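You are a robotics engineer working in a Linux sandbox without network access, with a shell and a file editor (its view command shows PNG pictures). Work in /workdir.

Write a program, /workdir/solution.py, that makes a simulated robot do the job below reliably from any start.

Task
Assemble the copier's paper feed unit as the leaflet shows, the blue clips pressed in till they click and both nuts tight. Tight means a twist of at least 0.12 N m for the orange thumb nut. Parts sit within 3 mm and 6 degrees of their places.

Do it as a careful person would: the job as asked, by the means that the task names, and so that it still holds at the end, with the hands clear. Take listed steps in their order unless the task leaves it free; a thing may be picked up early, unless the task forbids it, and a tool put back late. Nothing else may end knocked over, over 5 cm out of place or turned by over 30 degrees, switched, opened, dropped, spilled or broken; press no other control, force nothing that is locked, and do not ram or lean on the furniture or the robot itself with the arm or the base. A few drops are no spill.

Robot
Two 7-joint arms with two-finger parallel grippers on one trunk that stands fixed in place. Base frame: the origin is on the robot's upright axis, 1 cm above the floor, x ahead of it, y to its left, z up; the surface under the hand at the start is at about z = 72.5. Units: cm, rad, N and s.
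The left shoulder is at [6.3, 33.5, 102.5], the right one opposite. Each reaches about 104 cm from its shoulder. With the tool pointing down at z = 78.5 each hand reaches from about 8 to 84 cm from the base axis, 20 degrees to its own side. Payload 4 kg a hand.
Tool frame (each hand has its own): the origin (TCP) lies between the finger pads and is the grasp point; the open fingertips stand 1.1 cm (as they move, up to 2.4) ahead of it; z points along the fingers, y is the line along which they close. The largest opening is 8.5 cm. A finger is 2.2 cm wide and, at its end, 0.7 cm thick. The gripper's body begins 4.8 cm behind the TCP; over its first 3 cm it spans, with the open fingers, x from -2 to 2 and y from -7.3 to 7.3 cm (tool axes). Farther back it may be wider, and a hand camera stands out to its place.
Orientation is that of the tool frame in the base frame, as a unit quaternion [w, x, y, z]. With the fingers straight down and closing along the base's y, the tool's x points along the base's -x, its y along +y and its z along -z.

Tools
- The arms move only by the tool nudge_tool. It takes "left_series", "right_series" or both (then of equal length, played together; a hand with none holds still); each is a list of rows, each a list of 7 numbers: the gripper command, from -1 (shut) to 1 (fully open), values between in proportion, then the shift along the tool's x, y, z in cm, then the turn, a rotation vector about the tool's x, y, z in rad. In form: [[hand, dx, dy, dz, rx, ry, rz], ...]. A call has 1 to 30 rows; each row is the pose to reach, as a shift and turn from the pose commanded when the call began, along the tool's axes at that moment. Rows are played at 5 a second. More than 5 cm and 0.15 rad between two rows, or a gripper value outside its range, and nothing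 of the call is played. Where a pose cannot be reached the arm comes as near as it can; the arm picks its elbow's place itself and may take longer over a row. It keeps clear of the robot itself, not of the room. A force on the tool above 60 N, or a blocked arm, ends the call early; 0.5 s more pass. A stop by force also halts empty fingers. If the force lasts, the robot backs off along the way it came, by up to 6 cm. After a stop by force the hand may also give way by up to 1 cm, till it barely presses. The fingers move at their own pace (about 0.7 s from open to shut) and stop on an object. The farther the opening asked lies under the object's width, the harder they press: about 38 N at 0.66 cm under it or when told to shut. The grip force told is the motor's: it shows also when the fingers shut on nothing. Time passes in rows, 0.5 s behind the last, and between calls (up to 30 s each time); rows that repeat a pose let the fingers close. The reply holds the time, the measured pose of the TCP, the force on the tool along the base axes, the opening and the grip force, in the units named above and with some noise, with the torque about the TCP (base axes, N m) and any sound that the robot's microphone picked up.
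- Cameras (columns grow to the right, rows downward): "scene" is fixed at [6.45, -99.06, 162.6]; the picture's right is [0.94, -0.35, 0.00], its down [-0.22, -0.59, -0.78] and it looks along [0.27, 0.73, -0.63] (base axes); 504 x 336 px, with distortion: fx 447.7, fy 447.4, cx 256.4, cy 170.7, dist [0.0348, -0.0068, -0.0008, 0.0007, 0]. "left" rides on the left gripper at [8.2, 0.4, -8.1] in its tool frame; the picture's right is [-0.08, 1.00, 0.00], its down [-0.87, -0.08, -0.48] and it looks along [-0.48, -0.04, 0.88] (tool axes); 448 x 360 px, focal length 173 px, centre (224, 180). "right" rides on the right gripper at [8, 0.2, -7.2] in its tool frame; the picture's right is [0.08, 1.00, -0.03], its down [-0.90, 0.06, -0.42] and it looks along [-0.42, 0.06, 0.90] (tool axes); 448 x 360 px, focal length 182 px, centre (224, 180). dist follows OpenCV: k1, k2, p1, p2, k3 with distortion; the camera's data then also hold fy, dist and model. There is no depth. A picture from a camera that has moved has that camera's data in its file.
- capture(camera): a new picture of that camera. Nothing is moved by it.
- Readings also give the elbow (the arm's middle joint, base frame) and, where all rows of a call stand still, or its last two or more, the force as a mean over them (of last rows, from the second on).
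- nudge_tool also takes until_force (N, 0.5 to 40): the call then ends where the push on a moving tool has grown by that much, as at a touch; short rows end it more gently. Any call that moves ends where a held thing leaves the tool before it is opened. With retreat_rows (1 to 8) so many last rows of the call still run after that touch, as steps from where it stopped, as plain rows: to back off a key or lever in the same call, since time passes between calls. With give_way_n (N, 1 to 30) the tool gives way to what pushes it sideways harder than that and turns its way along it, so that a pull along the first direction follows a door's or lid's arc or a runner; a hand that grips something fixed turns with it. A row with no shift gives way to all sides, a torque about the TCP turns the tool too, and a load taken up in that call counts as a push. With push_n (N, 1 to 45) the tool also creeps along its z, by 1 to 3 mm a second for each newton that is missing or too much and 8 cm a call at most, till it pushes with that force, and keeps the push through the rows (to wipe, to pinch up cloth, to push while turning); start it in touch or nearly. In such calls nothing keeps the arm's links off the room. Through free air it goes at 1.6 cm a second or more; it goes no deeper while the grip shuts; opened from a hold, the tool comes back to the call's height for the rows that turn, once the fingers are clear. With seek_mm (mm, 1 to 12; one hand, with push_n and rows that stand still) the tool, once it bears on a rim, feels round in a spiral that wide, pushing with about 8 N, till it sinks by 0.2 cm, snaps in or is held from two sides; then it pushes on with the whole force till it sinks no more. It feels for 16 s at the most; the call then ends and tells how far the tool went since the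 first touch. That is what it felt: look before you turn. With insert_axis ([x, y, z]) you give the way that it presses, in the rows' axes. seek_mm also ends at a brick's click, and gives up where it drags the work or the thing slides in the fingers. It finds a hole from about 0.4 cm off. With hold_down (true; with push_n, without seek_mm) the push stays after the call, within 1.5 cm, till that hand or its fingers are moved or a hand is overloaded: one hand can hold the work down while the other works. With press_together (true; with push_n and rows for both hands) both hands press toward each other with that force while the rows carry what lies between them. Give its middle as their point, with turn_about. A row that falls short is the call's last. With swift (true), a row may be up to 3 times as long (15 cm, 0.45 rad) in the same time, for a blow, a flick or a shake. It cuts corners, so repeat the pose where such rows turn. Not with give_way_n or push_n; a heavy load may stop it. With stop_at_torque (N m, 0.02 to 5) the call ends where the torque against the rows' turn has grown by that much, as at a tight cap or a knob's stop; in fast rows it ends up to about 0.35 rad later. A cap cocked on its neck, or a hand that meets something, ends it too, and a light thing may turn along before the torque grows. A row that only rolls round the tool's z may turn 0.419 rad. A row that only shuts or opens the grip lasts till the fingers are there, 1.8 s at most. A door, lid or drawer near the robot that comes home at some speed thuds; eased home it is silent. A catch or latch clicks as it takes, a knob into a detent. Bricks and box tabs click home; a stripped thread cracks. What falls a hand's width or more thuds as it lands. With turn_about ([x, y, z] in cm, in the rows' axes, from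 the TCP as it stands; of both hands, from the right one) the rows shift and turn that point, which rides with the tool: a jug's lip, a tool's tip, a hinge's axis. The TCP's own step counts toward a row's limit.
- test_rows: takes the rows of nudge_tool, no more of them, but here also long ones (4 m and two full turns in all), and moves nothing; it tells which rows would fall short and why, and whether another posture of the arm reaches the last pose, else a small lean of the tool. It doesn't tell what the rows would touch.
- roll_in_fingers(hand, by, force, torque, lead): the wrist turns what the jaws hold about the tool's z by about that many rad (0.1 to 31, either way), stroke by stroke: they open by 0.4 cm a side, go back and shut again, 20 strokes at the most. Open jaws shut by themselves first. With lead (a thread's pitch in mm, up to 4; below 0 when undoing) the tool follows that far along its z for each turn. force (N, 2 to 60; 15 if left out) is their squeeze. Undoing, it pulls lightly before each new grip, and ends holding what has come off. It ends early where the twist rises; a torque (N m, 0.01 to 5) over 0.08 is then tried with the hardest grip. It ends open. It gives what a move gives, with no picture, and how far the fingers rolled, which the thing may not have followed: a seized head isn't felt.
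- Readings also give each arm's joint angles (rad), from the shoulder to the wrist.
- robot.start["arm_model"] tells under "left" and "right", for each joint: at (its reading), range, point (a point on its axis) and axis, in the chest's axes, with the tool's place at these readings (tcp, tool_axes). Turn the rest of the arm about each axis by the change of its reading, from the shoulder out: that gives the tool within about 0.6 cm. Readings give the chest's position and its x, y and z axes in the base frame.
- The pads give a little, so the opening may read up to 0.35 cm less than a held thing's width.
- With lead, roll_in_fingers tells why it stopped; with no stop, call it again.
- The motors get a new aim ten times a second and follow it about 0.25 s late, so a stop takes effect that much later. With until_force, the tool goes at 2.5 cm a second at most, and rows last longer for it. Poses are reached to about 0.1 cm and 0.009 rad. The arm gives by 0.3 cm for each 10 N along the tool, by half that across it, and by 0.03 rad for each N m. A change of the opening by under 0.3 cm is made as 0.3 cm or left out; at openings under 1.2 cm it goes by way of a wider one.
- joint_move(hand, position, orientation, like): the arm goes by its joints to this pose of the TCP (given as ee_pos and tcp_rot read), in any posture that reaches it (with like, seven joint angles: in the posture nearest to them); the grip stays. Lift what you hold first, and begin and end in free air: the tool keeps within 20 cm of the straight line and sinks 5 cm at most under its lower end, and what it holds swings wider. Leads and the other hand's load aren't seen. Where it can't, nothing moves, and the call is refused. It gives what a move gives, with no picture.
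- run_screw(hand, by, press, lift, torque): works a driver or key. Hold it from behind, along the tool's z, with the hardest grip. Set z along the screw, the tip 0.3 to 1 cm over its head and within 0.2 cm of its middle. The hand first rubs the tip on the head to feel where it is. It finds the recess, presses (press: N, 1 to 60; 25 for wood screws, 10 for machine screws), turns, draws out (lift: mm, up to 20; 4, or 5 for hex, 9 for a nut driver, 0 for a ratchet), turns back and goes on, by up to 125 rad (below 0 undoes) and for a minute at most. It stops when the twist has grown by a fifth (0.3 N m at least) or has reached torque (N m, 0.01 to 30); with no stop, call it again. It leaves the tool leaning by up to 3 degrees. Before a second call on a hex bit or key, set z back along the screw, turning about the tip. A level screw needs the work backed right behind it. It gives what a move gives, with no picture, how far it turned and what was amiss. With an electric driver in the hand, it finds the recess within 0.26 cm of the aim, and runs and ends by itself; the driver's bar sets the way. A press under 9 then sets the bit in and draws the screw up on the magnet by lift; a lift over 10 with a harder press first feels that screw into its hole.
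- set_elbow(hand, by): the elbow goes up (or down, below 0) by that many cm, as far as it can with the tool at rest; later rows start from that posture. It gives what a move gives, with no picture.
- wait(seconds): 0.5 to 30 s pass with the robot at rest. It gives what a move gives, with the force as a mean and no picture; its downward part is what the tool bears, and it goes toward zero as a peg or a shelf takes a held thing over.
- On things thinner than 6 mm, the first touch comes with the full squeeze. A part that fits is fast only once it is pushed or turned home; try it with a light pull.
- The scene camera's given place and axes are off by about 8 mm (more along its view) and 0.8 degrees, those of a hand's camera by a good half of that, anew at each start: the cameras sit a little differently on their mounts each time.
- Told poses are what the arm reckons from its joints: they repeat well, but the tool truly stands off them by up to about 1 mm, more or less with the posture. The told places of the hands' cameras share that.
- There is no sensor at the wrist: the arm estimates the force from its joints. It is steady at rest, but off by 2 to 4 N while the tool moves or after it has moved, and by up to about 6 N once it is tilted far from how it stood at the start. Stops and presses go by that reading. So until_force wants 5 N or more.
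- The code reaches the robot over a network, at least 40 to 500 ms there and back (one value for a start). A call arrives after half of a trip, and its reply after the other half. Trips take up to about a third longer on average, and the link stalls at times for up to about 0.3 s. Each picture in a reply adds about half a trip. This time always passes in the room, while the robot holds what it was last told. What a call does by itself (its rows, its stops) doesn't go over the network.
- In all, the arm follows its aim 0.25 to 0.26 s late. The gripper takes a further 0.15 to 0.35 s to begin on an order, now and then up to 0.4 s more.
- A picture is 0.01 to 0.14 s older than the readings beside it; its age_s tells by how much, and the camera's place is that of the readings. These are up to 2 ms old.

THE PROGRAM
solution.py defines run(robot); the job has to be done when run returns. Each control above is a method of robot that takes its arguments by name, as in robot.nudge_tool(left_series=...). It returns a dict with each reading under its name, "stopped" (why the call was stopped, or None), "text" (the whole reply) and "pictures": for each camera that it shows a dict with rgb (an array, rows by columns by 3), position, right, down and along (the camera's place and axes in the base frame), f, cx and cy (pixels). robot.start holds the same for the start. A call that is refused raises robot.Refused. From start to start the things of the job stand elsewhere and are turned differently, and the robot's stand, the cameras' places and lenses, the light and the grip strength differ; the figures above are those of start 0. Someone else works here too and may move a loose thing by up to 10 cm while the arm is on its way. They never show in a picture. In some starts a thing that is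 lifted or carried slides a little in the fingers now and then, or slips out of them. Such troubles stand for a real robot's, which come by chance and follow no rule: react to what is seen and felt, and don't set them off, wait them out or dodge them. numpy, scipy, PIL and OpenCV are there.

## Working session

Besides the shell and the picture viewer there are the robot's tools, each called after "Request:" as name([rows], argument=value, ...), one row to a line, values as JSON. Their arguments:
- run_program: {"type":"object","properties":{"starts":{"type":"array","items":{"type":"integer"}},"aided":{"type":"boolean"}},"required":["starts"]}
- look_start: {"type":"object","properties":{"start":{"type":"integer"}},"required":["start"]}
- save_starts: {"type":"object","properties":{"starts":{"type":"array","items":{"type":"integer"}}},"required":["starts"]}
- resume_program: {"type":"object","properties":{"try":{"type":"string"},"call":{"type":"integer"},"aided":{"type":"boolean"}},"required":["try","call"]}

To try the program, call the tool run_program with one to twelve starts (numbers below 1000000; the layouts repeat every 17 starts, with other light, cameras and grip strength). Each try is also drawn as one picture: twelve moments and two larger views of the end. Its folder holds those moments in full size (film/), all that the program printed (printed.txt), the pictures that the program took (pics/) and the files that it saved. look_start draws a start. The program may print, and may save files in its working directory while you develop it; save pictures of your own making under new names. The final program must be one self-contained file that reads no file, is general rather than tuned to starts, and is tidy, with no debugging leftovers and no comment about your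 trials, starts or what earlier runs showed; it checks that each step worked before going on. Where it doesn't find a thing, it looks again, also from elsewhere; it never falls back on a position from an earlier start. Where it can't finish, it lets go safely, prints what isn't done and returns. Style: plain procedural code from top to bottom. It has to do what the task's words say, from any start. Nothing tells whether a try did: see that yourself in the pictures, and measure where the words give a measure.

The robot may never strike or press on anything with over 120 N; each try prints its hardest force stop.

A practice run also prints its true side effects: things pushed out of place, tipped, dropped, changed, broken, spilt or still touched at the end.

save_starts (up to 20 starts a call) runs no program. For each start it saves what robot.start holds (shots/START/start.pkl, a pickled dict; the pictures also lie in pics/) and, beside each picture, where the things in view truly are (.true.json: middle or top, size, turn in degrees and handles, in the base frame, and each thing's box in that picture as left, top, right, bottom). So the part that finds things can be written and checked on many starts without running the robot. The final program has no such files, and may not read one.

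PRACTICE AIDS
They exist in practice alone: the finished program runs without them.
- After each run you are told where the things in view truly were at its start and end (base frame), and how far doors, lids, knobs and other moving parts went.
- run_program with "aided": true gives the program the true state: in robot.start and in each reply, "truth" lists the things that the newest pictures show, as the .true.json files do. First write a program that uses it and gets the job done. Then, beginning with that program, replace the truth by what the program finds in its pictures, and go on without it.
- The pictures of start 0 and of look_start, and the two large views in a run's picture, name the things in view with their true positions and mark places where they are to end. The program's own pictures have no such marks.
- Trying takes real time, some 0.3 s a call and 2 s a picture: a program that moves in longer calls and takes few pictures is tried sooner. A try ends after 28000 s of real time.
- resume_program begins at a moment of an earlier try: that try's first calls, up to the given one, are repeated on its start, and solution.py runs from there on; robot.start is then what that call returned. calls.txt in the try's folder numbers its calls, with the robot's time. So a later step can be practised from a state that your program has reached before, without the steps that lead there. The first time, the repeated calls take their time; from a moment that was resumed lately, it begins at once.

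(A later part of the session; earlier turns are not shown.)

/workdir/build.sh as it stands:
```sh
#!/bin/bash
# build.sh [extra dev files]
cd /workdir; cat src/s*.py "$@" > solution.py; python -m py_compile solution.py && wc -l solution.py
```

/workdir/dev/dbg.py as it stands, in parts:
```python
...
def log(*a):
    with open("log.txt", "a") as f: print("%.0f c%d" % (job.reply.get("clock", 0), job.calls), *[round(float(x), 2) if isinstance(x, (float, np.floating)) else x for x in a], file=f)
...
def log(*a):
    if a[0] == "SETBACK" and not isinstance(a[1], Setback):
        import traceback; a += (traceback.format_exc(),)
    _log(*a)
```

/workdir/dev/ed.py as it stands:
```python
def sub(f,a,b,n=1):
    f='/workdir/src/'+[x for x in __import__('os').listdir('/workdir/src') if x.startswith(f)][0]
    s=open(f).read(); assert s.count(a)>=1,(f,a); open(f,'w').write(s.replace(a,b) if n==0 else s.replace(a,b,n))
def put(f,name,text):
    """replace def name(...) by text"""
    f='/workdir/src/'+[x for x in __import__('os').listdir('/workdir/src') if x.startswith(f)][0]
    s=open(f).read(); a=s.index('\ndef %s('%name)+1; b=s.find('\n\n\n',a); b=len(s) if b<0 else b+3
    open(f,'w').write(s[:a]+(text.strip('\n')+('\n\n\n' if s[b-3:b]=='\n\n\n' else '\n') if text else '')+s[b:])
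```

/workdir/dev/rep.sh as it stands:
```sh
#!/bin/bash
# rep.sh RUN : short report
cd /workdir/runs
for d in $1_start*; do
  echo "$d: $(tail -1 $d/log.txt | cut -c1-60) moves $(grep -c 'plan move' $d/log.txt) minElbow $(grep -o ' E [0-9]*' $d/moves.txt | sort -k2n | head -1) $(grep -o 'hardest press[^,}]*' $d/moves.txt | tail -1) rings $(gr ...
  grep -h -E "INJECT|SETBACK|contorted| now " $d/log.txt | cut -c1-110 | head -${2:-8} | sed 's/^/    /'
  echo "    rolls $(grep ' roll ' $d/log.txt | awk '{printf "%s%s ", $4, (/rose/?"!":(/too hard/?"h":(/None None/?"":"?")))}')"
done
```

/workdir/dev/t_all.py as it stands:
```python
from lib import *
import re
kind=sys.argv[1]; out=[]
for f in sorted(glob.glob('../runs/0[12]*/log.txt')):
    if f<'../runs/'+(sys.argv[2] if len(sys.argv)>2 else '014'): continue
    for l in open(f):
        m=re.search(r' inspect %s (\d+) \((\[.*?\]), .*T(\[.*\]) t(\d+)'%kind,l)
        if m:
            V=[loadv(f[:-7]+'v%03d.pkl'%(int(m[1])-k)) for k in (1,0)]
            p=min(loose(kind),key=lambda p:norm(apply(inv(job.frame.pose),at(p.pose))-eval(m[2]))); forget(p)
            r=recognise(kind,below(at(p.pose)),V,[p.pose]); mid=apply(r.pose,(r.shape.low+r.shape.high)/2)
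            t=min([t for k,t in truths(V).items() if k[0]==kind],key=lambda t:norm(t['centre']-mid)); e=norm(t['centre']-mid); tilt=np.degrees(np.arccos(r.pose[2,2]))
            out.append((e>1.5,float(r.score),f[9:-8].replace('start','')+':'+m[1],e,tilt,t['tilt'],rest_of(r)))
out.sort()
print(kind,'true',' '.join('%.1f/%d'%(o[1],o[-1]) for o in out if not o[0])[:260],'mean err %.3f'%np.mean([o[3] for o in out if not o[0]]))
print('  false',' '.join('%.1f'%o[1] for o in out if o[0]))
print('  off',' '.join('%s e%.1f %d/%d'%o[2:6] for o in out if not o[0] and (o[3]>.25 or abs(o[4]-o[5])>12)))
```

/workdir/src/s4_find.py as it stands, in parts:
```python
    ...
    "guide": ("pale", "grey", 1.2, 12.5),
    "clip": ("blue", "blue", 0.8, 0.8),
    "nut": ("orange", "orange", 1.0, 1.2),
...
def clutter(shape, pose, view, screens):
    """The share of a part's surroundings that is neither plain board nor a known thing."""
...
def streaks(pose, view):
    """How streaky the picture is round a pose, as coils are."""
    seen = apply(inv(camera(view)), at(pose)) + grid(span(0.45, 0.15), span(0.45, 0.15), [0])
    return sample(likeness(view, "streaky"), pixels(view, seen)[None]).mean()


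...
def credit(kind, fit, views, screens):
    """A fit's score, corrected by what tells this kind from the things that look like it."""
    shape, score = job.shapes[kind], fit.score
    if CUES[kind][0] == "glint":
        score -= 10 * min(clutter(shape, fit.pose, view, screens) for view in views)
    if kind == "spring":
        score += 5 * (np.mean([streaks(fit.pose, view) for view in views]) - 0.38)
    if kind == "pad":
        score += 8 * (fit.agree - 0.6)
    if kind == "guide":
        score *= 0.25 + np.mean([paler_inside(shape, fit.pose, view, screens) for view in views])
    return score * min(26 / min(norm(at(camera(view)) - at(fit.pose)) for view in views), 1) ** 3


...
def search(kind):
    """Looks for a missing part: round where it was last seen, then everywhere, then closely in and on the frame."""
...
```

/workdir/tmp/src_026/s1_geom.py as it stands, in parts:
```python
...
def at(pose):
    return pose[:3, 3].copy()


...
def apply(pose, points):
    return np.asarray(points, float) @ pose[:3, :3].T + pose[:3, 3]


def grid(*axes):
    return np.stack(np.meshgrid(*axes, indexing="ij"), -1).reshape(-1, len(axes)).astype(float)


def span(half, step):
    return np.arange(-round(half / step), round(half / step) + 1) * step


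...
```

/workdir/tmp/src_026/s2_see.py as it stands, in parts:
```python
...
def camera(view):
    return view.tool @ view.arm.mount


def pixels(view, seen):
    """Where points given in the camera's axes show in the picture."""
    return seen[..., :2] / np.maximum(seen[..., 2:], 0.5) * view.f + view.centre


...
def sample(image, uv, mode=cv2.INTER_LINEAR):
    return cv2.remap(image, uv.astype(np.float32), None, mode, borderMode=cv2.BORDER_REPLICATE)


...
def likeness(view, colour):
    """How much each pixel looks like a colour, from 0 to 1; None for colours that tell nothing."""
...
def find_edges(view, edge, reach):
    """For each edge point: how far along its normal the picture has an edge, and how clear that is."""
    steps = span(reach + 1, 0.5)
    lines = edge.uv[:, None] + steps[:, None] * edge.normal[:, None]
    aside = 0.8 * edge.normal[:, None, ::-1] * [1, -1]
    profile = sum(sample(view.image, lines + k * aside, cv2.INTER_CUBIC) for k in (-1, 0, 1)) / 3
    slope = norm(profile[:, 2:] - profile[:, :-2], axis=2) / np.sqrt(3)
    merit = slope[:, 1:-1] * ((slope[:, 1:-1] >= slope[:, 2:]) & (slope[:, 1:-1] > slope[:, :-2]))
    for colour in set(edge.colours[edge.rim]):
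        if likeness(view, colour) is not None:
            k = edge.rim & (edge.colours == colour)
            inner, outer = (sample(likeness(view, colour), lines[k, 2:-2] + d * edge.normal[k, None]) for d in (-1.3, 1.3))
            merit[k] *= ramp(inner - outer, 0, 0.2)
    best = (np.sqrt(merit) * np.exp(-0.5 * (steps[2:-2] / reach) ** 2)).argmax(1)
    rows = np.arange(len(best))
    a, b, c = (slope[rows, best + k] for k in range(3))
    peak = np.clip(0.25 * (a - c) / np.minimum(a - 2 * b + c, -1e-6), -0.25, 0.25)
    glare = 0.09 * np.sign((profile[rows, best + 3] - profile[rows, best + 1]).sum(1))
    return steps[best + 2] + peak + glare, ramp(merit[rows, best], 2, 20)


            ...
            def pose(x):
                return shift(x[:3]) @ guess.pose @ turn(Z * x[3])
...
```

View /workdir/tmp/a.png

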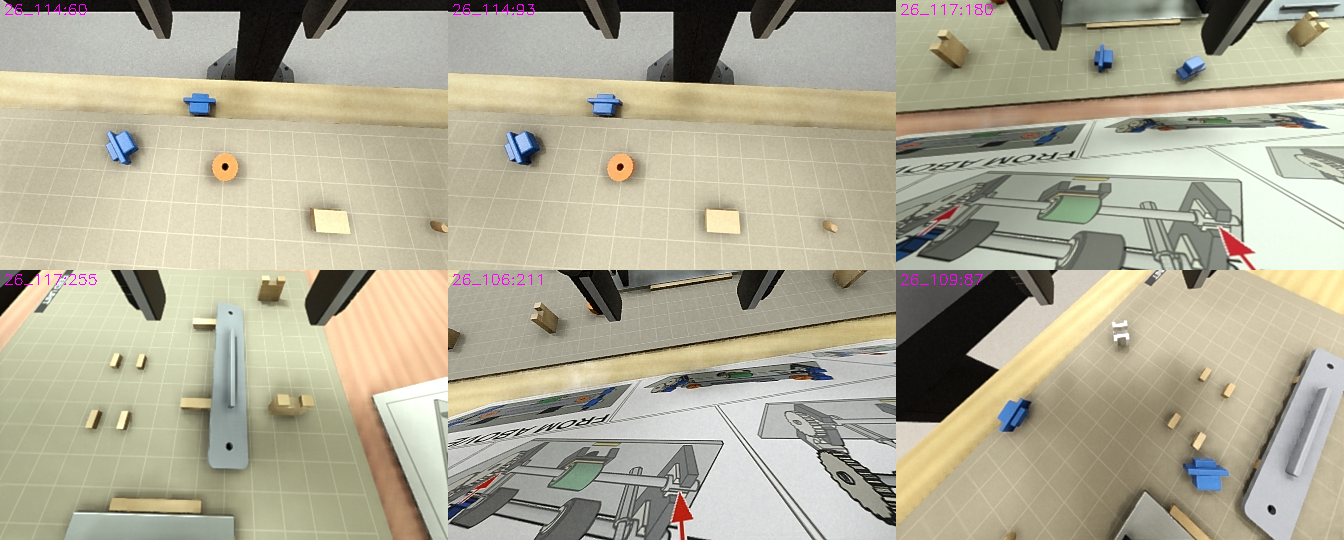

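```bash
cd /workdir/runs; python - <<'E'
import re,glob,numpy as np
for kind in ['clip','nut','spring','guide','green shaft','black shaft']:
    T=[];F=[]
    for f in glob.glob('02[3-6]*/log.txt'):
        for l in open(f):
            m=re.search(r' inspect %s (\d+) \((\[.*?\]), (\d), (\d+), (\S+), (\S+), .T(\[.*\]) t(\d+)'%kind,l)
            if m: (T if np.linalg.norm(eval(m[7]))<1.5 else F).append((float(m[5]),float(m[6]),f[1:3]+'_'+f[9:-8]+':'+m[1]))
    print(kind,len(T),sorted(T)[:7],'\n   false',sorted(F)[::-1][:8])
E
for d in 02[3-6]*; do grep -m1 "stock clip" $d/log.txt | cut -d' ' -f5-; done | tr '\n' ' '
```

```text
clip 252 [(2.2, 0.53, '26_109:144'), (4.8, 0.71, '23_11:178'), (5.1, 0.66, '23_11:129'), (5.6, 0.64, '25_116:134'), (5.7, 0.67, '26_114:101'), (5.8, 0.64, '24_111:134'), (6.0, 0.59, '25_116:191')] 
   false [(2.5, 0.36, '26_117:180'), (1.4, 0.29, '26_117:183'), (1.2, 0.43, '26_109:157'), (1.1, 0.4, '26_106:213'), (1.1, 0.31, '26_106:211'), (0.7, 0.27, '24_105:195'), (0.3, 0.04, '26_109:159'), (-1.4, 0.33, '26_106:205')]
nut 65 [(0.8, 0.78, '23_11:240'), (0.9, 0.62, '23_5:327'), (0.9, 0.78, '23_5:393'), (1.9, 0.55, '23_7:287'), (2.2, 0.88, '23_7:296'), (2.4, 0.55, '23_5:209'), (2.4, 0.6, '24_104:206')] 
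   false [(1.1, 0.21, '23_5:323'), (0.9, 0.33, '23_5:396'), (0.6, 0.14, '23_5:325'), (0.4, 0.14, '23_11:376'), (-0.2, 0.12, '23_5:295'), (-0.2, 0.11, '23_11:404'), (-0.3, 0.17, '23_5:267'), (-1.4, 0.24, '24_108:206')]
spring 54 [(-0.2, 0.47, '25_103:205'), (1.2, 0.46, '25_103:72'), (2.1, 0.51, '25_103:136'), (2.3, 0.57, '25_103:81'), (2.3, 0.63, '23_7:37'), (2.4, 0.44, '25_103:245'), (2.7, 0.66, '23_8:81')] 
   false [(4.3, 0.64, '25_103:43'), (0.6, 0.47, '25_103:52'), (0.4, 0.55, '24_114:43'), (-0.4, 0.33, '23_11:49'), (-1.7, 0.33, '25_103:225'), (-1.8, 0.23, '23_11:43'), (-3.1, 0.28, '23_11:37')]
guide 26 [(28.7, 0.64, '26_117:254'), (29.6, 0.8, '23_7:240'), (29.7, 0.82, '23_7:247'), (31.1, 0.94, '23_5:159'), (32.2, 0.86, '25_112:197'), (32.4, 0.88, '23_5:166'), (32.8, 0.83, '23_11:183')] 
   false []
green shaft 27 [(7.9, 0.49, '24_102:103'), (9.2, 0.6, '26_106:91'), (9.6, 0.61, '26_106:98'), (9.9, 0.65, '23_7:110'), (10.2, 0.54, '25_116:82'), (10.3, 0.58, '24_108:81'), (10.7, 0.62, '23_5:79')] 
   false []
black shaft 28 [(7.9, 0.55, '23_7:123'), (9.2, 0.53, '25_116:88'), (9.3, 0.57, '24_105:163'), (9.8, 0.59, '24_102:109'), (10.0, 0.57, '23_5:85'), (10.3, 0.56, '23_11:110'), (10.4, 0.61, '25_116:95')] 
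   false []
[6.4, 6.2, 6.0, 5.0, 5.0, 4.9] 0 [8.4, 7.5, 6.2, 5.2, 5.1, 2.6] 0 [8.4, 8.4, 7.3, 7.2, 7.2, 7.2] 0 [7.6, 7.4, 7.3, 7.0, 6.3, 5.9] 0 [8.2, 7.9, 7.5, 7.2, 7.1, 6.9] 0 [8.0, 7.8, 7.2, 6.9, 6.8, 6.2] 0 [8.5, 7.3, 7.2, 7.2, 7.2, 6.5] 0 [8.9, 8.9, 8.6, 8.4, 8.3, 8.0] 0 [8.8, 8.7, 8.6, 7.7, 7.2, 4.0] 0 [8.8, 8.6, 8.5, 7.8, 7.3, 2.4] 0 [8.1, 6.7, 6.2, 5.6, 5.3, 5.2] 0 [9.3, 8.6, 8.1, 8.0, 7.4, 7.4] 0 [7.5, 7.2, 7.1, 7.0, 6.8, 6.7] 0 [8.6, 8.6, 8.2, 8.1, 8.0, 7.9] 0 [10.5, 9.5, 9.0, 8.1, 8.0, 7.8] 0 [8.7, 8.2, 8.1, 8.1, 8.1, 7.8] 0 [6.1, 6.1, 5.9, 5.6, 5.3, 5.2] 0 [8.5, 8.3, 8.3, 8.1, 7.9, 7.8] 0 [7.5, 7.2, 7.0, 6.9, 6.9, 6.9] 0 [8.1, 8.1, 8.0, 8.0, 7.5, 7.3] 0 [8.7, 7.9, 7.2, 6.9, 6.8, 6.8] 0 [9.0, 8.7, 8.5, 8.5, 8.1, 7.8] 0 [10.2, 9.3, 8.5, 8.1, 7.0, 6.9] 0 [9.5, 9.5, 9.2, 8.0, 7.4, 7.2] 0 
```

```bash
cd /workdir/dev && cat > e_.py <<'E'
from ed import *
sub('s4','"clip": ("blue", "blue", 0.8, 0.8)','"clip": ("blue", "blue", 0.8, 2.8)')
put('s4','streaks','''def likeness_at(pose, views, colour):
    """How much the pictures look like a colour round a pose."""
    patch = grid(span(0.45, 0.15), span(0.45, 0.15), [0])
    return np.mean([sample(likeness(view, colour), pixels(view, apply(inv(camera(view)), at(pose)) + patch)[None])
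                    for view in views])''')
sub('s4','''        score -= 10 * min(clutter(shape, fit.pose, view, screens) for view in views)
''','''        score -= 10 * min(clutter(shape, fit.pose, view, screens) for view in views)
        score -= 10 * max(likeness_at(fit.pose, views, "blue") - 0.3, 0)
''')
sub('s4','''5 * (np.mean([streaks(fit.pose, view) for view in views]) - 0.38)''','''5 * (likeness_at(fit.pose, views, "streaky") - 0.38)''')
E
python e_.py; cat t_rec.py | head -20; (python t_all.py bearing 025 > /tmp/p1.txt 2>&1 &); python t_all.py spring 021; sleep 20; cat /tmp/p1.txt
```

```text
from lib import *
# t_rec.py kind run:n (last view of the pair)
kind=sys.argv[1]; ims=[]
for a in sys.argv[2:]:
    d,ns=a.split(':'); R,s=d.split('_')
    for n in ns.split(','):
        V=[loadv('/workdir/runs/%03d_start%s/v%03d.pkl'%(int(R),s,int(n)-k)) for k in (1,0)]
        mid=np.mean([apply(camera(v),[0,-3,15]) for v in V],0)
        p=min(loose(kind),key=lambda p:norm(at(p.pose)-mid)); forget(p)
        f=recognise(kind,below(at(p.pose)),V,[p.pose])
        T=min([t for k,t in truths(V).items() if k[0]==kind],key=lambda t:norm(t['centre']-at(f.pose)),default=None)
        print(a,n,'before',rest_of(p),'%.1f'%p.score,'now',rest_of(f),'%.1f %.2f'%(f.score,f.agree),at(f.pose),T and (T['centre'],T['yaw'],T['tilt']))
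        for v in V:
            ims+=[draw(v,[(f.shape,f.pose)],8)]
            P=apply(inv(camera(v)),at(f.pose)); uv=pixels(v,P); h=2.6*v.f/P[2]
            ims+=[cv2.warpAffine(np.asarray(v.d['pic']['rgb']),np.array([[-h/125,0,uv[0]+h],[0,-h/125,uv[1]+h]]),(250,250),flags=cv2.INTER_CUBIC|cv2.WARP_INVERSE_MAP)]
sheet(ims,4,'/workdir/tmp/a.png',250,250)
spring true -0.2/2 1.0/2 1.2/2 1.3/0 2.1/0 2.3/2 2.3/0 2.4/2 2.6/0 2.7/0 2.8/2 2.8/0 2.8/0 2.9/0 2.9/0 2.9/2 2.9/2 3.0/0 3.0/2 3.3/2 3.3/2 3.3/2 3.3/0 3.4/2 3.4/0 3.4/0 3.5/0 3.5/0 3.6/0 3.6/0 3.7/2 3.8/2 3.8/0 3.9/0 3.9/2 4.1/0 4.2/0 4.3/0 4.3/0 4.3/0 4.3/0 4.4/0 4.5/0 4 mean err 0.143
  false -6.6 -6.0 -4.6 -3.2 -3.1 -2.8 -2.6 -2.4 -1.8 -1.7 -0.8 -0.4 0.2 4.3
  off 25_103:205 e0.8 90/90 25_103:143 e0.8 90/90 25_103:72 e0.5 89/90 25_103:136 e0.1 0/90 25_103:245 e0.4 90/90 23_8:81 e0.1 0/180 23_8:79 e0.4 90/180 23_8:83 e0.1 0/180 23_8:75 e0.1 0/180 23_8:77 e0.1 0/180 24_104:43 e0.3 90/90 23_8:87 e0.1 0/180 23_8:43 e0.1 0/180 23_8:85 e0.3 90/180
bearing true 5.0/0 5.8/0 6.0/0 6.0/0 6.1/0 6.1/1 6.1/0 6.2/0 6.2/0 6.3/0 6.3/0 6.3/0 6.4/0 6.5/0 6.6/0 6.6/0 6.7/0 6.7/0 6.7/0 6.7/0 6.8/0 6.8/0 6.8/0 6.8/1 6.8/0 6.9/0 6.9/0 6.9/0 6.9/0 7.0/0 7.1/0 7.1/0 7.1/0 7.2/0 7.2/0 7.3/0 7.3/0 7.5/0 7.6/0 7.6/0 7.6/0 7.6/0 7.6/0 7. mean err 0.112
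  false -4.8 -4.2 -3.1 -1.9 -0.8 -0.6 0.1 1.3 2.1 2.1
  off 
```

```bash
cd /workdir && cat > final.sh <<'E'
#!/bin/bash
# final.sh [out] : solution without logging
cd /workdir; O=${1:-solution.py}; cat src/s*.py | grep -v -E '^\s*(log|checkpoint)\(' > $O; python -m py_compile $O && wc -l $O
E
chmod +x final.sh; ./final.sh tmp/final.py; awk 'length>120{print FILENAME":"FNR": "length}' tmp/final.py; python -m pyflakes tmp/final.py 2>&1 | head; python - <<'E'
import ast,re,collections
s=open('/workdir/tmp/final.py').read(); t=ast.parse(s)
words=collections.Counter(re.findall(r'\w+',s))
for n in t.body:
    if isinstance(n,ast.FunctionDef):
        if len(re.findall(r'\b%s\b'%n.name,s))<2: print('unused',n.name)
        st={x.id for x in ast.walk(n) if isinstance(x,ast.Name) and isinstance(x.ctx,ast.Store)}|{a.arg for a in n.args.args}
        ld={x.id for x in ast.walk(n) if isinstance(x,ast.Name) and isinstance(x.ctx,ast.Load)}
        if st-ld-{'_'}: print(n.name,st-ld)
    if isinstance(n,ast.Assign):
        for x in ast.walk(n):
            if isinstance(x,ast.Name) and isinstance(x.ctx,ast.Store) and words[x.id]<2: print('unused',x.id)
attrs=collections.defaultdict(set)
for x in ast.walk(t):
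    if isinstance(x,ast.Attribute): attrs[x.attr].add(type(x.ctx).__name__)
print([a for a,c in attrs.items() if c=={'Store'}])
E
./build.sh dev/dbg.py
```

```text
1667 tmp/final.py
tmp/final.py:406: 123
python3.13: No module named pyflakes
unused run
[]
1746 solution.py
```

```bash
cd /workdir/dev && cat > e_.py <<'E'
from ed import *
sub('s2','''        if likeness(view, colour) is not None:
            k = edge.rim & (edge.colours == colour)
            inner, outer = (sample(likeness(view, colour), lines[k, 2:-2] + d * edge.normal[k, None]) for d in (-1.3, 1.3))
''','''        like, k = likeness(view, colour), edge.rim & (edge.colours == colour)
        if like is not None:
            inner, outer = (sample(like, lines[k, 2:-2] + d * edge.normal[k, None]) for d in (-1.3, 1.3))
''')
E
python e_.py; cd ..; ./build.sh dev/dbg.py; df -h /workdir | tail -1; du -sh runs
```

```text
1746 solution.py
/dev/vda        252G   13G   69G  16% /
11G	runs
```

Request:
run_program(starts=[204,205,206,207,208,209,210,211], aided=true)

```text
start 204: the program ran to its end; ended at 1254 s after 605 calls; force stops 0; side effects: none; picture: runs/027_start204/film.png
truly, at the start (base frame, cm): pad spring middle [42.1, 3.9, 73.7], turned 156.0 degrees; cork separation pad middle [41.3, -5.4, 74.2], turned -84.0 degrees; white bearing middle [34.9, -2.3, 74.0], turned 171.0 degrees; white bearing middle [46.3, 20.3, 74.0], turned -160.0 degrees; white bearing middle [37.6, -9.5, 74.0], turned -149.0 degrees; white bearing middle [38.2, -32.0, 74.0], turned -6.0 degrees; green pick roller shaft middle [57.8, 26.0, 75.8], turned -84.0 degrees; black transport roller shaft middle [63.5, -25.7, 75.8], turned -84.0 degrees; paper guide middle [51.1, 25.0, 74.6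], turned -91.0 degrees; blue bearing clip middle [32.9, 12.5, 73.8], turned 41.0 degrees; blue bearing clip middle [33.2, 28.7, 73.8], turned -97.0 degrees; blue bearing clip middle [38.3, 4.0, 73.8], turned 144.0 degrees; blue bearing clip middle [42.2, -34.9, 73.8], turned -105.0 degrees; orange thumb nut middle [58.5, 5.8, 73.8], turned 35.0 degrees; orange thumb nut middle [40.0, -20.9, 73.8], turned -166.0 degrees; feed unit frame middle [51.5, -0.4, 76.4], turned -84.0 degrees
truly, at the end (base frame, cm): cork separation pad middle [49.2, -0.6, 75.1], turned -84.0 degrees; white bearing middle [48.2, 8.5, 76.3], turned 96.0 degrees; white bearing middle [52.8, 9.1, 76.3], turned -84.0 degrees; white bearing middle [50.2, -9.8, 76.3], turned -84.0 degrees; green pick roller shaft middle [49.3, -1.1, 76.8], turned -84.0 degrees; black transport roller shaft middle [53.8, -0.5, 76.8], turned -84.0 degrees; paper guide middle [51.5, -0.4, 78.9], turned -84.0 degrees; blue bearing clip middle [48.2, 8.5, 78.2], turned 96.0 degrees; blue bearing clip middle [52.9, 9.0, 78.2], turned 96.0 degrees; blue bearing clip middle [50.3, -9.8, 78.2], turned 96.0 degrees; blue bearing clip middle [54.9, -9.3, 78.2], turned 96.0 degrees; orange thumb nut middle [50.8, 6.2, 79.5], turned -99.0 degrees; orange thumb nut middle [52.3, -6.9, 79.5], turned 56.0 degrees
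The feed unit is assembled.

start 205: the program ran to its end; ended at 1225 s after 638 calls; force stops 0; side effects: none; picture: runs/027_start205/film.png
truly, at the start (base frame, cm): pad spring middle [36.5, -17.2, 74.8], turned 130.0 degrees; cork separation pad middle [35.3, -12.2, 75.2], turned -88.0 degrees; white bearing middle [32.6, -19.0, 75.1], turned -55.0 degrees; white bearing middle [56.7, 1.0, 75.1], turned -129.0 degrees; white bearing middle [28.9, -4.4, 75.1], turned 69.0 degrees; white bearing middle [57.2, -13.5, 75.1], turned -85.0 degrees; green pick roller shaft middle [53.8, 17.4, 76.9], turned 92.0 degrees; black transport roller shaft middle [55.6, -33.8, 76.9], turned -88.0 degrees; paper guide middle [47.9, 14.2, 75.6], turned 83.0 degrees; blue bearing clip middle [26.7, -17.5, 74.3], turned -9.0 degrees; blue bearing clip middle [26.3, 21.7, 74.7], turned 166.0 degrees; blue bearing clip middle [33.5, -38.7, 74.9], turned -52.0 degrees; blue bearing clip middle [30.7, -28.9, 74.9], turned 19.0 degrees; orange thumb nut middle [27.1, -11.9, 74.3], turned -64.0 degrees; orange thumb nut middle [50.7, -36.7, 74.9], turned -13.0 degrees; feed unit frame middle [45.6, -8.1, 77.4], turned -88.0 degrees
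truly, at the end (base frame, cm): cork separation pad middle [43.4, -8.1, 76.2], turned -88.0 degrees; green pick roller shaft middle [43.5, -8.6, 77.8], turned -88.0 degrees; black transport roller shaft middle [48.0, -8.5, 77.8], turned -88.0 degrees; paper guide middle [45.7, -8.1, 79.9], turned 92.0 degrees; blue bearing clip middle [47.7, 1.1, 79.2], turned -88.0 degrees; blue bearing clip middle [48.3, -17.1, 79.2], turned 92.0 degrees; blue bearing clip middle [43.7, -17.3, 79.2], turned 92.0 degrees; blue bearing clip middle [43.1, 0.9, 79.2], turned -88.0 degrees; orange thumb nut middle [45.9, -14.6, 80.4], turned -51.0 degrees; orange thumb nut middle [45.5, -1.6, 80.4], turned -13.0 degrees
The feed unit is assembled.

start 206: the program ran to its end; ended at 1150 s after 601 calls; force stops 0; side effects: none; picture: runs/027_start206/film.png
truly, at the start (base frame, cm): pad spring middle [39.8, -10.5, 74.3], turned 87.0 degrees; cork separation pad middle [39.2, -4.2, 74.8], turned -90.0 degrees; white bearing middle [62.8, 8.3, 74.6], turned -97.0 degrees; white bearing middle [30.9, 13.5, 74.4], turned 46.0 degrees; white bearing middle [35.6, -29.5, 74.6], turned -58.0 degrees; white bearing middle [40.2, -17.6, 74.6], turned -128.0 degrees; green pick roller shaft middle [59.1, 25.9, 76.5], turned 90.0 degrees; black transport roller shaft middle [59.6, -27.0, 76.5], turned -90.0 degrees; paper guide middle [51.1, 26.2, 75.2], turned 109.0 degrees; blue bearing clip middle [45.6, 15.9, 74.4], turned -143.0 degrees; blue bearing clip middle [36.3, 26.1, 74.4], turned -43.0 degrees; blue bearing clip middle [31.7, 10.7, 74.4], turned 78.0 degrees; blue bearing clip middle [32.0, -11.9, 74.4], turned -99.0 degrees; orange thumb nut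 middle [33.6, -14.8, 74.5], turned 77.0 degrees; orange thumb nut middle [52.0, -22.3, 74.5], turned -70.0 degrees; feed unit frame middle [50.0, -0.2, 77.1], turned -90.0 degrees
truly, at the end (base frame, cm): cork separation pad middle [47.7, -0.2, 75.8], turned -89.0 degrees; white bearing middle [47.6, 9.2, 77.0], turned -90.0 degrees; white bearing middle [52.3, 9.3, 77.0], turned 90.0 degrees; white bearing middle [47.8, -9.6, 77.0], turned -90.0 degrees; green pick roller shaft middle [47.7, -0.6, 77.5], turned -89.0 degrees; black transport roller shaft middle [52.4, -0.6, 77.5], turned -90.0 degrees; paper guide middle [50.1, -0.2, 79.7], turned 90.0 degrees; blue bearing clip middle [52.5, -9.5, 78.9], turned 90.0 degrees; blue bearing clip middle [47.7, -9.5, 78.9], turned 91.0 degrees; blue bearing clip middle [47.6, 9.2, 78.9], turned 91.0 degrees; blue bearing clip middle [52.3, 9.3, 78.9], turned -90.0 degrees; orange thumb nut middle [50.1, -6.9, 80.2], turned 68.0 degrees; orange thumb nut middle [50.0, 6.6, 80.2], turned -75.0 degrees
The feed unit is assembled.

start 207: the program ran to its end; ended at 1650 s after 1192 calls; force stops 0; side effects: none; picture: runs/027_start207/film.png
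truly, at the start (base frame, cm): pad spring middle [49.1, -12.6, 75.4], turned 28.0 degrees; cork separation pad middle [48.9, -6.8, 75.8], turned -92.0 degrees; white bearing middle [41.0, 22.2, 75.1], turned 0.0 degrees; white bearing middle [45.4, 26.1, 75.7], turned -43.0 degrees; white bearing middle [61.6, -39.3, 75.7], turned 108.0 degrees; white bearing middle [72.8, -15.9, 75.6], turned 39.0 degrees; green pick roller shaft middle [69.7, 22.2, 77.5], turned -92.0 degrees; black transport roller shaft middle [68.1, -30.0, 77.5], turned -92.0 degrees; paper guide middle [62.4, 20.6, 76.2], turned -92.0 degrees; blue bearing clip middle [42.0, -16.3, 75.4], turned -94.0 degrees; blue bearing clip middle [47.3, 11.1, 75.4], turned -66.0 degrees; blue bearing clip middle [45.1, -0.9, 75.4], turned -127.0 degrees; blue bearing clip middle [40.0, -25.5, 74.9], turned 178.0 degrees; orange thumb nut middle [72.3, -5.0, 75.5], turned -132.0 degrees; orange thumb nut middle [51.6, -26.0, 75.5], turned -49.0 degrees; feed unit frame middle [59.7, -3.2, 78.0], turned -92.0 degrees
truly, at the end (base frame, cm): cork separation pad middle [57.5, -3.1, 76.8], turned -92.0 degrees; white bearing middle [62.4, 6.1, 78.0], turned 88.0 degrees; white bearing middle [57.7, 6.1, 78.0], turned -92.0 degrees; white bearing middle [57.2, -12.4, 78.0], turned 88.0 degrees; white bearing middle [61.8, -12.5, 78.0], turned 88.0 degrees; green pick roller shaft middle [57.5, -3.6, 78.5], turned -92.0 degrees; black transport roller shaft middle [62.0, -3.7, 78.5], turned -92.0 degrees; paper guide middle [62.4, 20.6, 76.2], turned -92.0 degrees; blue bearing clip middle [57.2, -12.4, 79.9], turned 88.0 degrees; blue bearing clip middle [57.7, 6.1, 79.9], turned -91.0 degrees; blue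 bearing clip middle [45.6, -0.9, 75.4], turned -120.0 degrees; blue bearing clip middle [62.3, 6.0, 79.9], turned 88.0 degrees; orange thumb nut middle [72.3, -5.0, 75.5], turned -132.0 degrees; orange thumb nut middle [51.6, -26.0, 75.5], turned -49.0 degrees
Not fitted: 1 x clip, 1 x guide, 2 x nut (no clip is to be seen).

start 208: the program ran to its end; ended at 1713 s after 737 calls; force stops 0; side effects: none; picture: runs/027_start208/film.png
truly, at the start (base frame, cm): pad spring middle [43.9, -1.6, 75.2], turned 122.0 degrees; cork separation pad middle [40.9, -7.2, 75.7], turned -85.0 degrees; white bearing middle [34.5, 0.1, 75.5], turned 95.0 degrees; white bearing middle [32.8, 26.8, 75.5], turned 139.0 degrees; white bearing middle [35.4, -3.8, 75.5], turned 146.0 degrees; white bearing middle [35.3, -10.4, 75.5], turned -15.0 degrees; green pick roller shaft middle [57.8, 22.8, 77.3], turned 95.0 degrees; black transport roller shaft middle [61.9, -27.5, 77.3], turned -85.0 degrees; paper guide middle [50.9, 20.5, 76.0], turned -85.0 degrees; blue bearing clip middle [64.8, -10.7, 75.3], turned 121.0 degrees; blue bearing clip middle [41.8, 10.9, 75.3], turned 12.0 degrees; blue bearing clip middle [57.8, 3.1, 75.3], turned 159.0 degrees; blue bearing clip middle [62.3, 2.6, 75.3], turned -157.0 degrees; orange thumb nut middle [49.5, -22.9, 75.3], turned -50.0 degrees; orange thumb nut middle [59.6, -14.7, 75.3], turned 81.0 degrees; feed unit frame middle [50.9, -2.6, 77.8], turned -85.0 degrees
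truly, at the end (base frame, cm): cork separation pad middle [48.8, -2.8, 76.6], turned -85.0 degrees; white bearing middle [47.9, 6.0, 77.7], turned 95.0 degrees; green pick roller shaft middle [48.8, -3.3, 78.2], turned -85.0 degrees; black transport roller shaft middle [53.3, -2.8, 78.2], turned -85.0 degrees; paper guide middle [51.0, -2.7, 80.3], turned -85.0 degrees; blue bearing clip middle [52.4, 6.4, 79.6], turned -85.0 degrees; blue bearing clip middle [49.5, -11.8, 79.6], turned -85.0 degrees; blue bearing clip middle [47.9, 6.0, 79.6], turned 95.0 degrees; blue bearing clip middle [54.0, -11.4, 79.6], turned -85.0 degrees; orange thumb nut middle [51.5, -9.1, 80.8], turned -72.0 degrees; orange thumb nut middle [50.4, 3.7, 80.8], turned 69.0 degrees
The feed unit is assembled.

start 209: the program ran to its end; ended at 1156 s after 653 calls; force stops 0; side effects: none; picture: runs/027_start209/film.png
truly, at the start (base frame, cm): pad spring middle [37.2, 17.1, 75.1], turned 10.0 degrees; cork separation pad middle [35.7, 6.8, 75.6], turned -88.0 degrees; white bearing middle [55.1, 19.1, 75.4], turned -178.0 degrees; white bearing middle [31.8, 3.6, 75.4], turned 140.0 degrees; white bearing middle [32.0, -16.6, 75.4], turned -78.0 degrees; white bearing middle [54.8, 8.1, 75.4], turned -123.0 degrees; green pick roller shaft middle [54.4, 36.6, 77.2], turned 92.0 degrees; black transport roller shaft middle [56.0, -15.0, 77.2], turned -88.0 degrees; paper guide middle [45.1, 33.4, 75.6], turned 80.0 degrees; blue bearing clip middle [26.0, 31.2, 74.8], turned -130.0 degrees; blue bearing clip middle [31.0, 27.5, 75.2], turned 85.0 degrees; blue bearing clip middle [30.1, 18.2, 75.2], turned 164.0 degrees; blue bearing clip middle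 [38.7, 0.2, 75.2], turned -91.0 degrees; orange thumb nut middle [48.7, -22.6, 75.2], turned -165.0 degrees; orange thumb nut middle [38.2, -9.1, 75.2], turned -7.0 degrees; feed unit frame middle [46.1, 11.0, 77.7], turned -88.0 degrees
truly, at the end (base frame, cm): white bearing middle [48.1, 20.2, 77.7], turned -88.0 degrees; white bearing middle [43.5, 20.0, 77.7], turned 92.0 degrees; white bearing middle [44.0, 1.7, 77.7], turned -89.0 degrees; white bearing middle [48.6, 1.8, 77.7], turned -89.0 degrees; green pick roller shaft middle [43.8, 10.4, 78.1], turned -88.0 degrees; black transport roller shaft middle [48.4, 10.5, 78.1], turned -89.0 degrees; paper guide middle [46.1, 10.9, 80.3], turned 92.0 degrees; blue bearing clip middle [44.0, 1.7, 79.5], turned -89.0 degrees; blue bearing clip middle [43.5, 20.0, 79.5], turned 91.0 degrees; blue bearing clip middle [48.1, 20.1, 79.5], turned 91.0 degrees; blue bearing clip middle [48.6, 1.9, 79.5], turned -89.0 degrees; orange thumb nut middle [46.3, 4.4, 80.8], turned 126.0 degrees; orange thumb nut middle [45.9, 17.5, 80.8], turned -73.0 degrees
The feed unit is assembled.

start 210: the program ran to its end; ended at 1355 s after 693 calls; force stops 0; side effects: none; picture: runs/027_start210/film.png
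truly, at the start (base frame, cm): pad spring middle [43.9, -6.6, 75.1], turned 97.0 degrees; cork separation pad middle [44.5, -15.1, 75.6], turned -96.0 degrees; white bearing middle [35.5, -10.7, 74.8], turned 73.0 degrees; white bearing middle [76.1, 13.6, 74.8], turned 169.0 degrees; white bearing middle [37.0, -34.0, 75.4], turned -94.0 degrees; white bearing middle [43.4, -25.6, 75.4], turned 69.0 degrees; green pick roller shaft middle [68.0, 12.6, 77.3], turned 84.0 degrees; black transport roller shaft middle [62.2, -40.3, 77.3], turned -96.0 degrees; paper guide middle [60.7, 10.1, 76.0], turned 99.0 degrees; blue bearing clip middle [68.6, -4.6, 75.2], turned 96.0 degrees; blue bearing clip middle [72.4, 4.6, 75.2], turned -169.0 degrees; blue bearing clip middle [68.6, -17.8, 75.2], turned 128.0 degrees; blue bearing clip middle [41.3, -12.8, 75.2], turned 21.0 degrees; orange thumb nut middle [37.7, -29.3, 75.2], turned 37.0 degrees; orange thumb nut middle [67.1, -23.5, 75.2], turned -159.0 degrees; feed unit frame middle [55.8, -12.4, 77.8], turned -96.0 degrees
truly, at the end (base frame, cm): cork separation pad middle [53.5, -12.1, 76.6], turned -96.0 degrees; white bearing middle [52.4, -21.5, 77.8], turned 84.0 degrees; white bearing middle [54.5, -2.8, 77.8], turned 84.0 degrees; white bearing middle [59.2, -3.3, 77.8], turned 84.0 degrees; green pick roller shaft middle [53.4, -12.5, 78.3], turned -96.0 degrees; black transport roller shaft middle [58.1, -13.1, 78.3], turned -96.0 degrees; paper guide middle [55.8, -12.3, 80.4], turned 84.0 degrees; blue bearing clip middle [52.4, -21.5, 79.7], turned -97.0 degrees; blue bearing clip middle [59.2, -3.2, 79.7], turned 84.0 degrees; blue bearing clip middle [57.1, -22.0, 79.7], turned -96.0 degrees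; blue bearing clip middle [54.4, -2.7, 79.7], turned 84.0 degrees; orange thumb nut middle [55.0, -19.1, 81.0], turned 147.0 degrees; orange thumb nut middle [56.5, -5.6, 81.0], turned -29.0 degrees
The feed unit is assembled.

start 211: the program ran to its end; ended at 1421 s after 798 calls; force stops 0; side effects: none; picture: runs/027_start211/film.png
truly, at the start (base frame, cm): pad spring middle [37.2, -6.5, 75.1], turned 131.0 degrees; cork separation pad middle [38.1, -0.7, 75.6], turned -95.0 degrees; white bearing middle [31.8, 27.2, 74.9], turned -149.0 degrees; white bearing middle [30.4, 16.8, 74.9], turned 6.0 degrees; white bearing middle [33.0, -16.8, 75.4], turned -120.0 degrees; white bearing middle [47.0, -31.8, 75.4], turned -43.0 degrees; green pick roller shaft middle [59.4, 25.8, 77.2], turned -95.0 degrees; black transport roller shaft middle [55.2, -23.8, 77.2], turned -95.0 degrees; paper guide middle [52.4, 24.7, 76.0], turned -95.0 degrees; blue bearing clip middle [68.3, 29.0, 74.7], turned -6.0 degrees; blue bearing clip middle [56.7, 3.7, 75.2], turned -35.0 degrees; blue bearing clip middle [47.7, 17.9, 75.2], turned -57.0 degrees; blue bearing clip middle [33.0, 12.7, 75.2], turned -170.0 degrees; orange thumb nut middle [55.6, -0.1, 75.3], turned 37.0 degrees; orange thumb nut middle [58.0, -12.0, 75.3], turned 112.0 degrees; feed unit frame middle [48.6, 2.2, 77.7], turned -95.0 degrees
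truly, at the end (base frame, cm): cork separation pad middle [46.5, 2.4, 76.5], turned -95.0 degrees; white bearing middle [51.7, 10.8, 77.6], turned -95.0 degrees; white bearing middle [47.3, 11.2, 77.6], turned 85.0 degrees; white bearing middle [45.7, -6.4, 77.6], turned -95.0 degrees; green pick roller shaft middle [46.5, 2.0, 78.1], turned -95.0 degrees; black transport roller shaft middle [50.9, 1.7, 78.1], turned -95.0 degrees; paper guide middle [48.7, 2.2, 80.2], turned -95.0 degrees; blue bearing clip middle [45.6, -6.4, 79.5], turned 85.0 degrees; blue bearing clip middle [47.2, 11.2, 79.5], turned -95.0 degrees; blue bearing clip middle [50.1, -6.8, 79.5], turned 85.0 degrees; blue bearing clip middle [51.7, 10.8, 79.5], turned 85.0 degrees; orange thumb nut middle [49.2, 8.5, 80.7], turned -58.0 degrees; orange thumb nut middle [48.1, -4.1, 80.7], turned 16.0 degrees
The feed unit is assembled.
```

```bash
cd /workdir; dev/rep.sh 027 12 | cut -c1-150; grep -n -E "plan|SETBACK|grip|inspect|stock clip|hover" runs/027_start207/log.txt | cut -c1-170 | tail -42
```

```text
027_start204: 1254 c605 END [] moves 5 minElbow  E 104  rings 4 slid 1
    rolls 14.49 27.05 38.92! 38.94! 14.66 27.23 39.13! 39.32! 
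027_start205: 1224 c638 END [] moves 6 minElbow  E 102  rings 5 slid 0
    rolls 15.36 31.07 37.58! 37.61! 14.49 30.19 37.84! 37.96! 
027_start206: 1150 c601 END [] moves 5 minElbow  E 102  rings 5 slid 0
    rolls 14.49 30.19 37.16! 37.18! 13.96 29.84 37.33! 37.35! 
027_start207: 1649 c1192 END ['clip', 'guide', 'nut'] moves 15 minElbow  E 111  rings 34 slid 1
    144 c114 SETBACK the spring slipped
    176 c140 SETBACK the fingers missed the spring
    464 c337 SETBACK the bearing did not go in
    577 c413 SETBACK the frame has moved
    735 c538 SETBACK the fingers missed the clip
    786 c569 SETBACK the clip has moved
    808 c581 SETBACK the clip has moved
    902 c640 SETBACK the clip has moved
    930 c656 SETBACK the fingers missed the clip
    1130 c793 SETBACK the fingers missed the clip
    1164 c817 SETBACK the clip has moved
    1186 c829 SETBACK the clip has moved
    rolls 
027_start208: 1713 c737 END [] moves 7 minElbow  E 101  rings 10 slid 0
    254 c157 SETBACK the bearing is not where it was
    rolls 14.66 27.23 37.77! 38.03! 14.14 26.7 37.7! 38.08! 
027_start209: 1156 c653 END [] moves 6 minElbow  E 98  rings 5 slid 0
    680 c535 SETBACK the guide slipped
    rolls 14.14 29.84 31.92! 31.94! 14.66 30.37 32.03! 32.03! 
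027_start210: 1355 c693 END [] moves 9 minElbow  E 109  rings 10 slid 2
    528 c392 SETBACK the fingers missed the clip
    rolls 14.66 27.23 41.38! 41.56! 14.14 29.84 41.02! 41.03! 
027_start211: 1421 c798 END [] moves 8 minElbow  E 99  rings 12 slid 0
    164 c139 SETBACK the pad slipped
    317 c249 SETBACK the bearing slipped
    765 c589 SETBACK the clip slipped
    rolls 14.31 30.02 38.97! 39.01! 14.49 30.19 38.96! 38.99! 
272:1045 c734 grip 1.76 1.71 73.2
276:1064 c748 inspect clip 182 ([10.9, -14.14, 0.93], 0, 0, 8.0, 0.69, 'T[0.1, -0.0, -0.1] t0')
277:1064 c749 plan fit right [0.3   0.    2.443] [ 0.    -0.     0.     1.631] [-0.     0.     0.    -1.989]
278:1069 c751 hover 183 [ 0.105  0.061 -0.   ] 0.89 1.15
279:1075 c754 grip 1.76 1.71 80.4
288:1107 c779 stock clip [9.7, 1.4, 1.1, 1.1] 0
289:1113 c785 inspect clip 191 ([-1.98, -14.38, 0.65], 1, 96, 9.1, 0.85, 'T[0.0, -0.0, -0.1] t96')
290:1117 c787 plan move clip left 1.71 [-0.525 -0.     3.068] [ 0.602 -0.358  0.     1.118] [47.062  8.068 77.97  -0.849  0.49   0.     1.954]
291:1122 c789 hover 192 [-0.233 -0.291 -0.001] 0.49 0.72
292:1129 c792 grip 0.76 1.71 0.0
293:1130 c793 SETBACK the fingers missed the clip
295:1147 c807 stock clip [9.2, 0.0, 0.0, 0.0] 0
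296:1154 c813 inspect clip 198 ([-2.06, -14.33, 0.65], 1, 96, 8.9, 0.77, 'T[-0.0, 0.0, -0.1] t96')
297:1159 c815 plan move clip left 1.71 [-0.525 -0.     3.068] [ 0.6   -0.36   0.     1.121] [47.062  8.068 77.97  -0.849  0.49   0.     1.954]
298:1164 c817 hover 199 [-0.229 -0.341 -0.001] 0.51 0.79
299:1164 c817 SETBACK the clip has moved
301:1176 c825 inspect clip 201 ([-2.06, -14.31, 0.65], 1, 96, 9.0, 0.79, 'T[-0.1, 0.0, -0.1] t96')
302:1180 c827 plan move clip left 1.71 [-0.525 -0.     3.068] [ 0.598 -0.363  0.     1.125] [47.062  8.068 77.97  -0.849  0.49   0.     1.954]
303:1186 c829 hover 202 [-0.272 -0.311 -0.001] 0.51 0.76
304:1186 c829 SETBACK the clip has moved
306:1198 c837 inspect clip 204 ([-2.02, -14.33, 0.69], 1, 97, 10.3, 0.79, 'T[-0.0, 0.1, -0.2] t96')
307:1203 c839 plan move clip left 1.71 [ 0.15  -0.     2.875] [ 0.772 -0.463  0.     1.064] [47.011  7.98  77.736 -0.687  0.396  0.     1.9  ]
308:1208 c841 hover 205 [-0.327 -0.437 -0.002] 0.38 0.55
309:1208 c841 SETBACK the clip has moved
311:1221 c849 inspect clip 207 ([-2.06, -14.33, 0.65], 1, 96, 9.6, 0.71, 'T[-0.0, 0.0, -0.1] t96')
312:1226 c851 plan move clip left 1.71 [-0.525 -0.     3.068] [ 0.6   -0.361  0.     1.122] [47.062  8.068 77.97  -0.849  0.49   0.     1.954]
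313:1231 c853 hover 208 [-0.156 -0.339 -0.001] 0.45 0.67
314:1237 c856 grip 0.84 1.71 0.1
315:1239 c857 SETBACK the fingers missed the clip
318:1285 c913 stock clip [6.8, 1.0, -0.4, -0.5] 1
320:1323 c939 stock clip [1.5, 1.4, 1.3, 0.8, 0.7, 0.6] 1
321:1323 c939 SETBACK no clip is to be seen
324:1387 c995 stock clip [6.7, 0.7, 0.3, -0.4] 1
326:1425 c1021 stock clip [2.6, 1.2, 1.2, 1.1, 0.7, 0.5] 0
327:1446 c1027 inspect clip 262 ([5.37, -2.42, 6.25], 0, 21, 1.7, 0.29, 'T[0.0, -3.9, -1.2] t0')
328:1446 c1027 SETBACK the clip is not where it was
331:1493 c1083 stock clip [5.8, 0.8, -0.3, -0.5] 1
333:1529 c1109 stock clip [0.9, 0.9, 0.9, 0.9, 0.7, 0.7] 1
334:1529 c1109 SETBACK no clip is to be seen
337:1593 c1165 stock clip [6.5, 0.8, 0.1, -0.3] 1
339:1629 c1191 stock clip [1.9, 1.6, 1.4, 0.8, 0.7, 0.7] 1
340:1629 c1191 SETBACK no clip is to be seen
```

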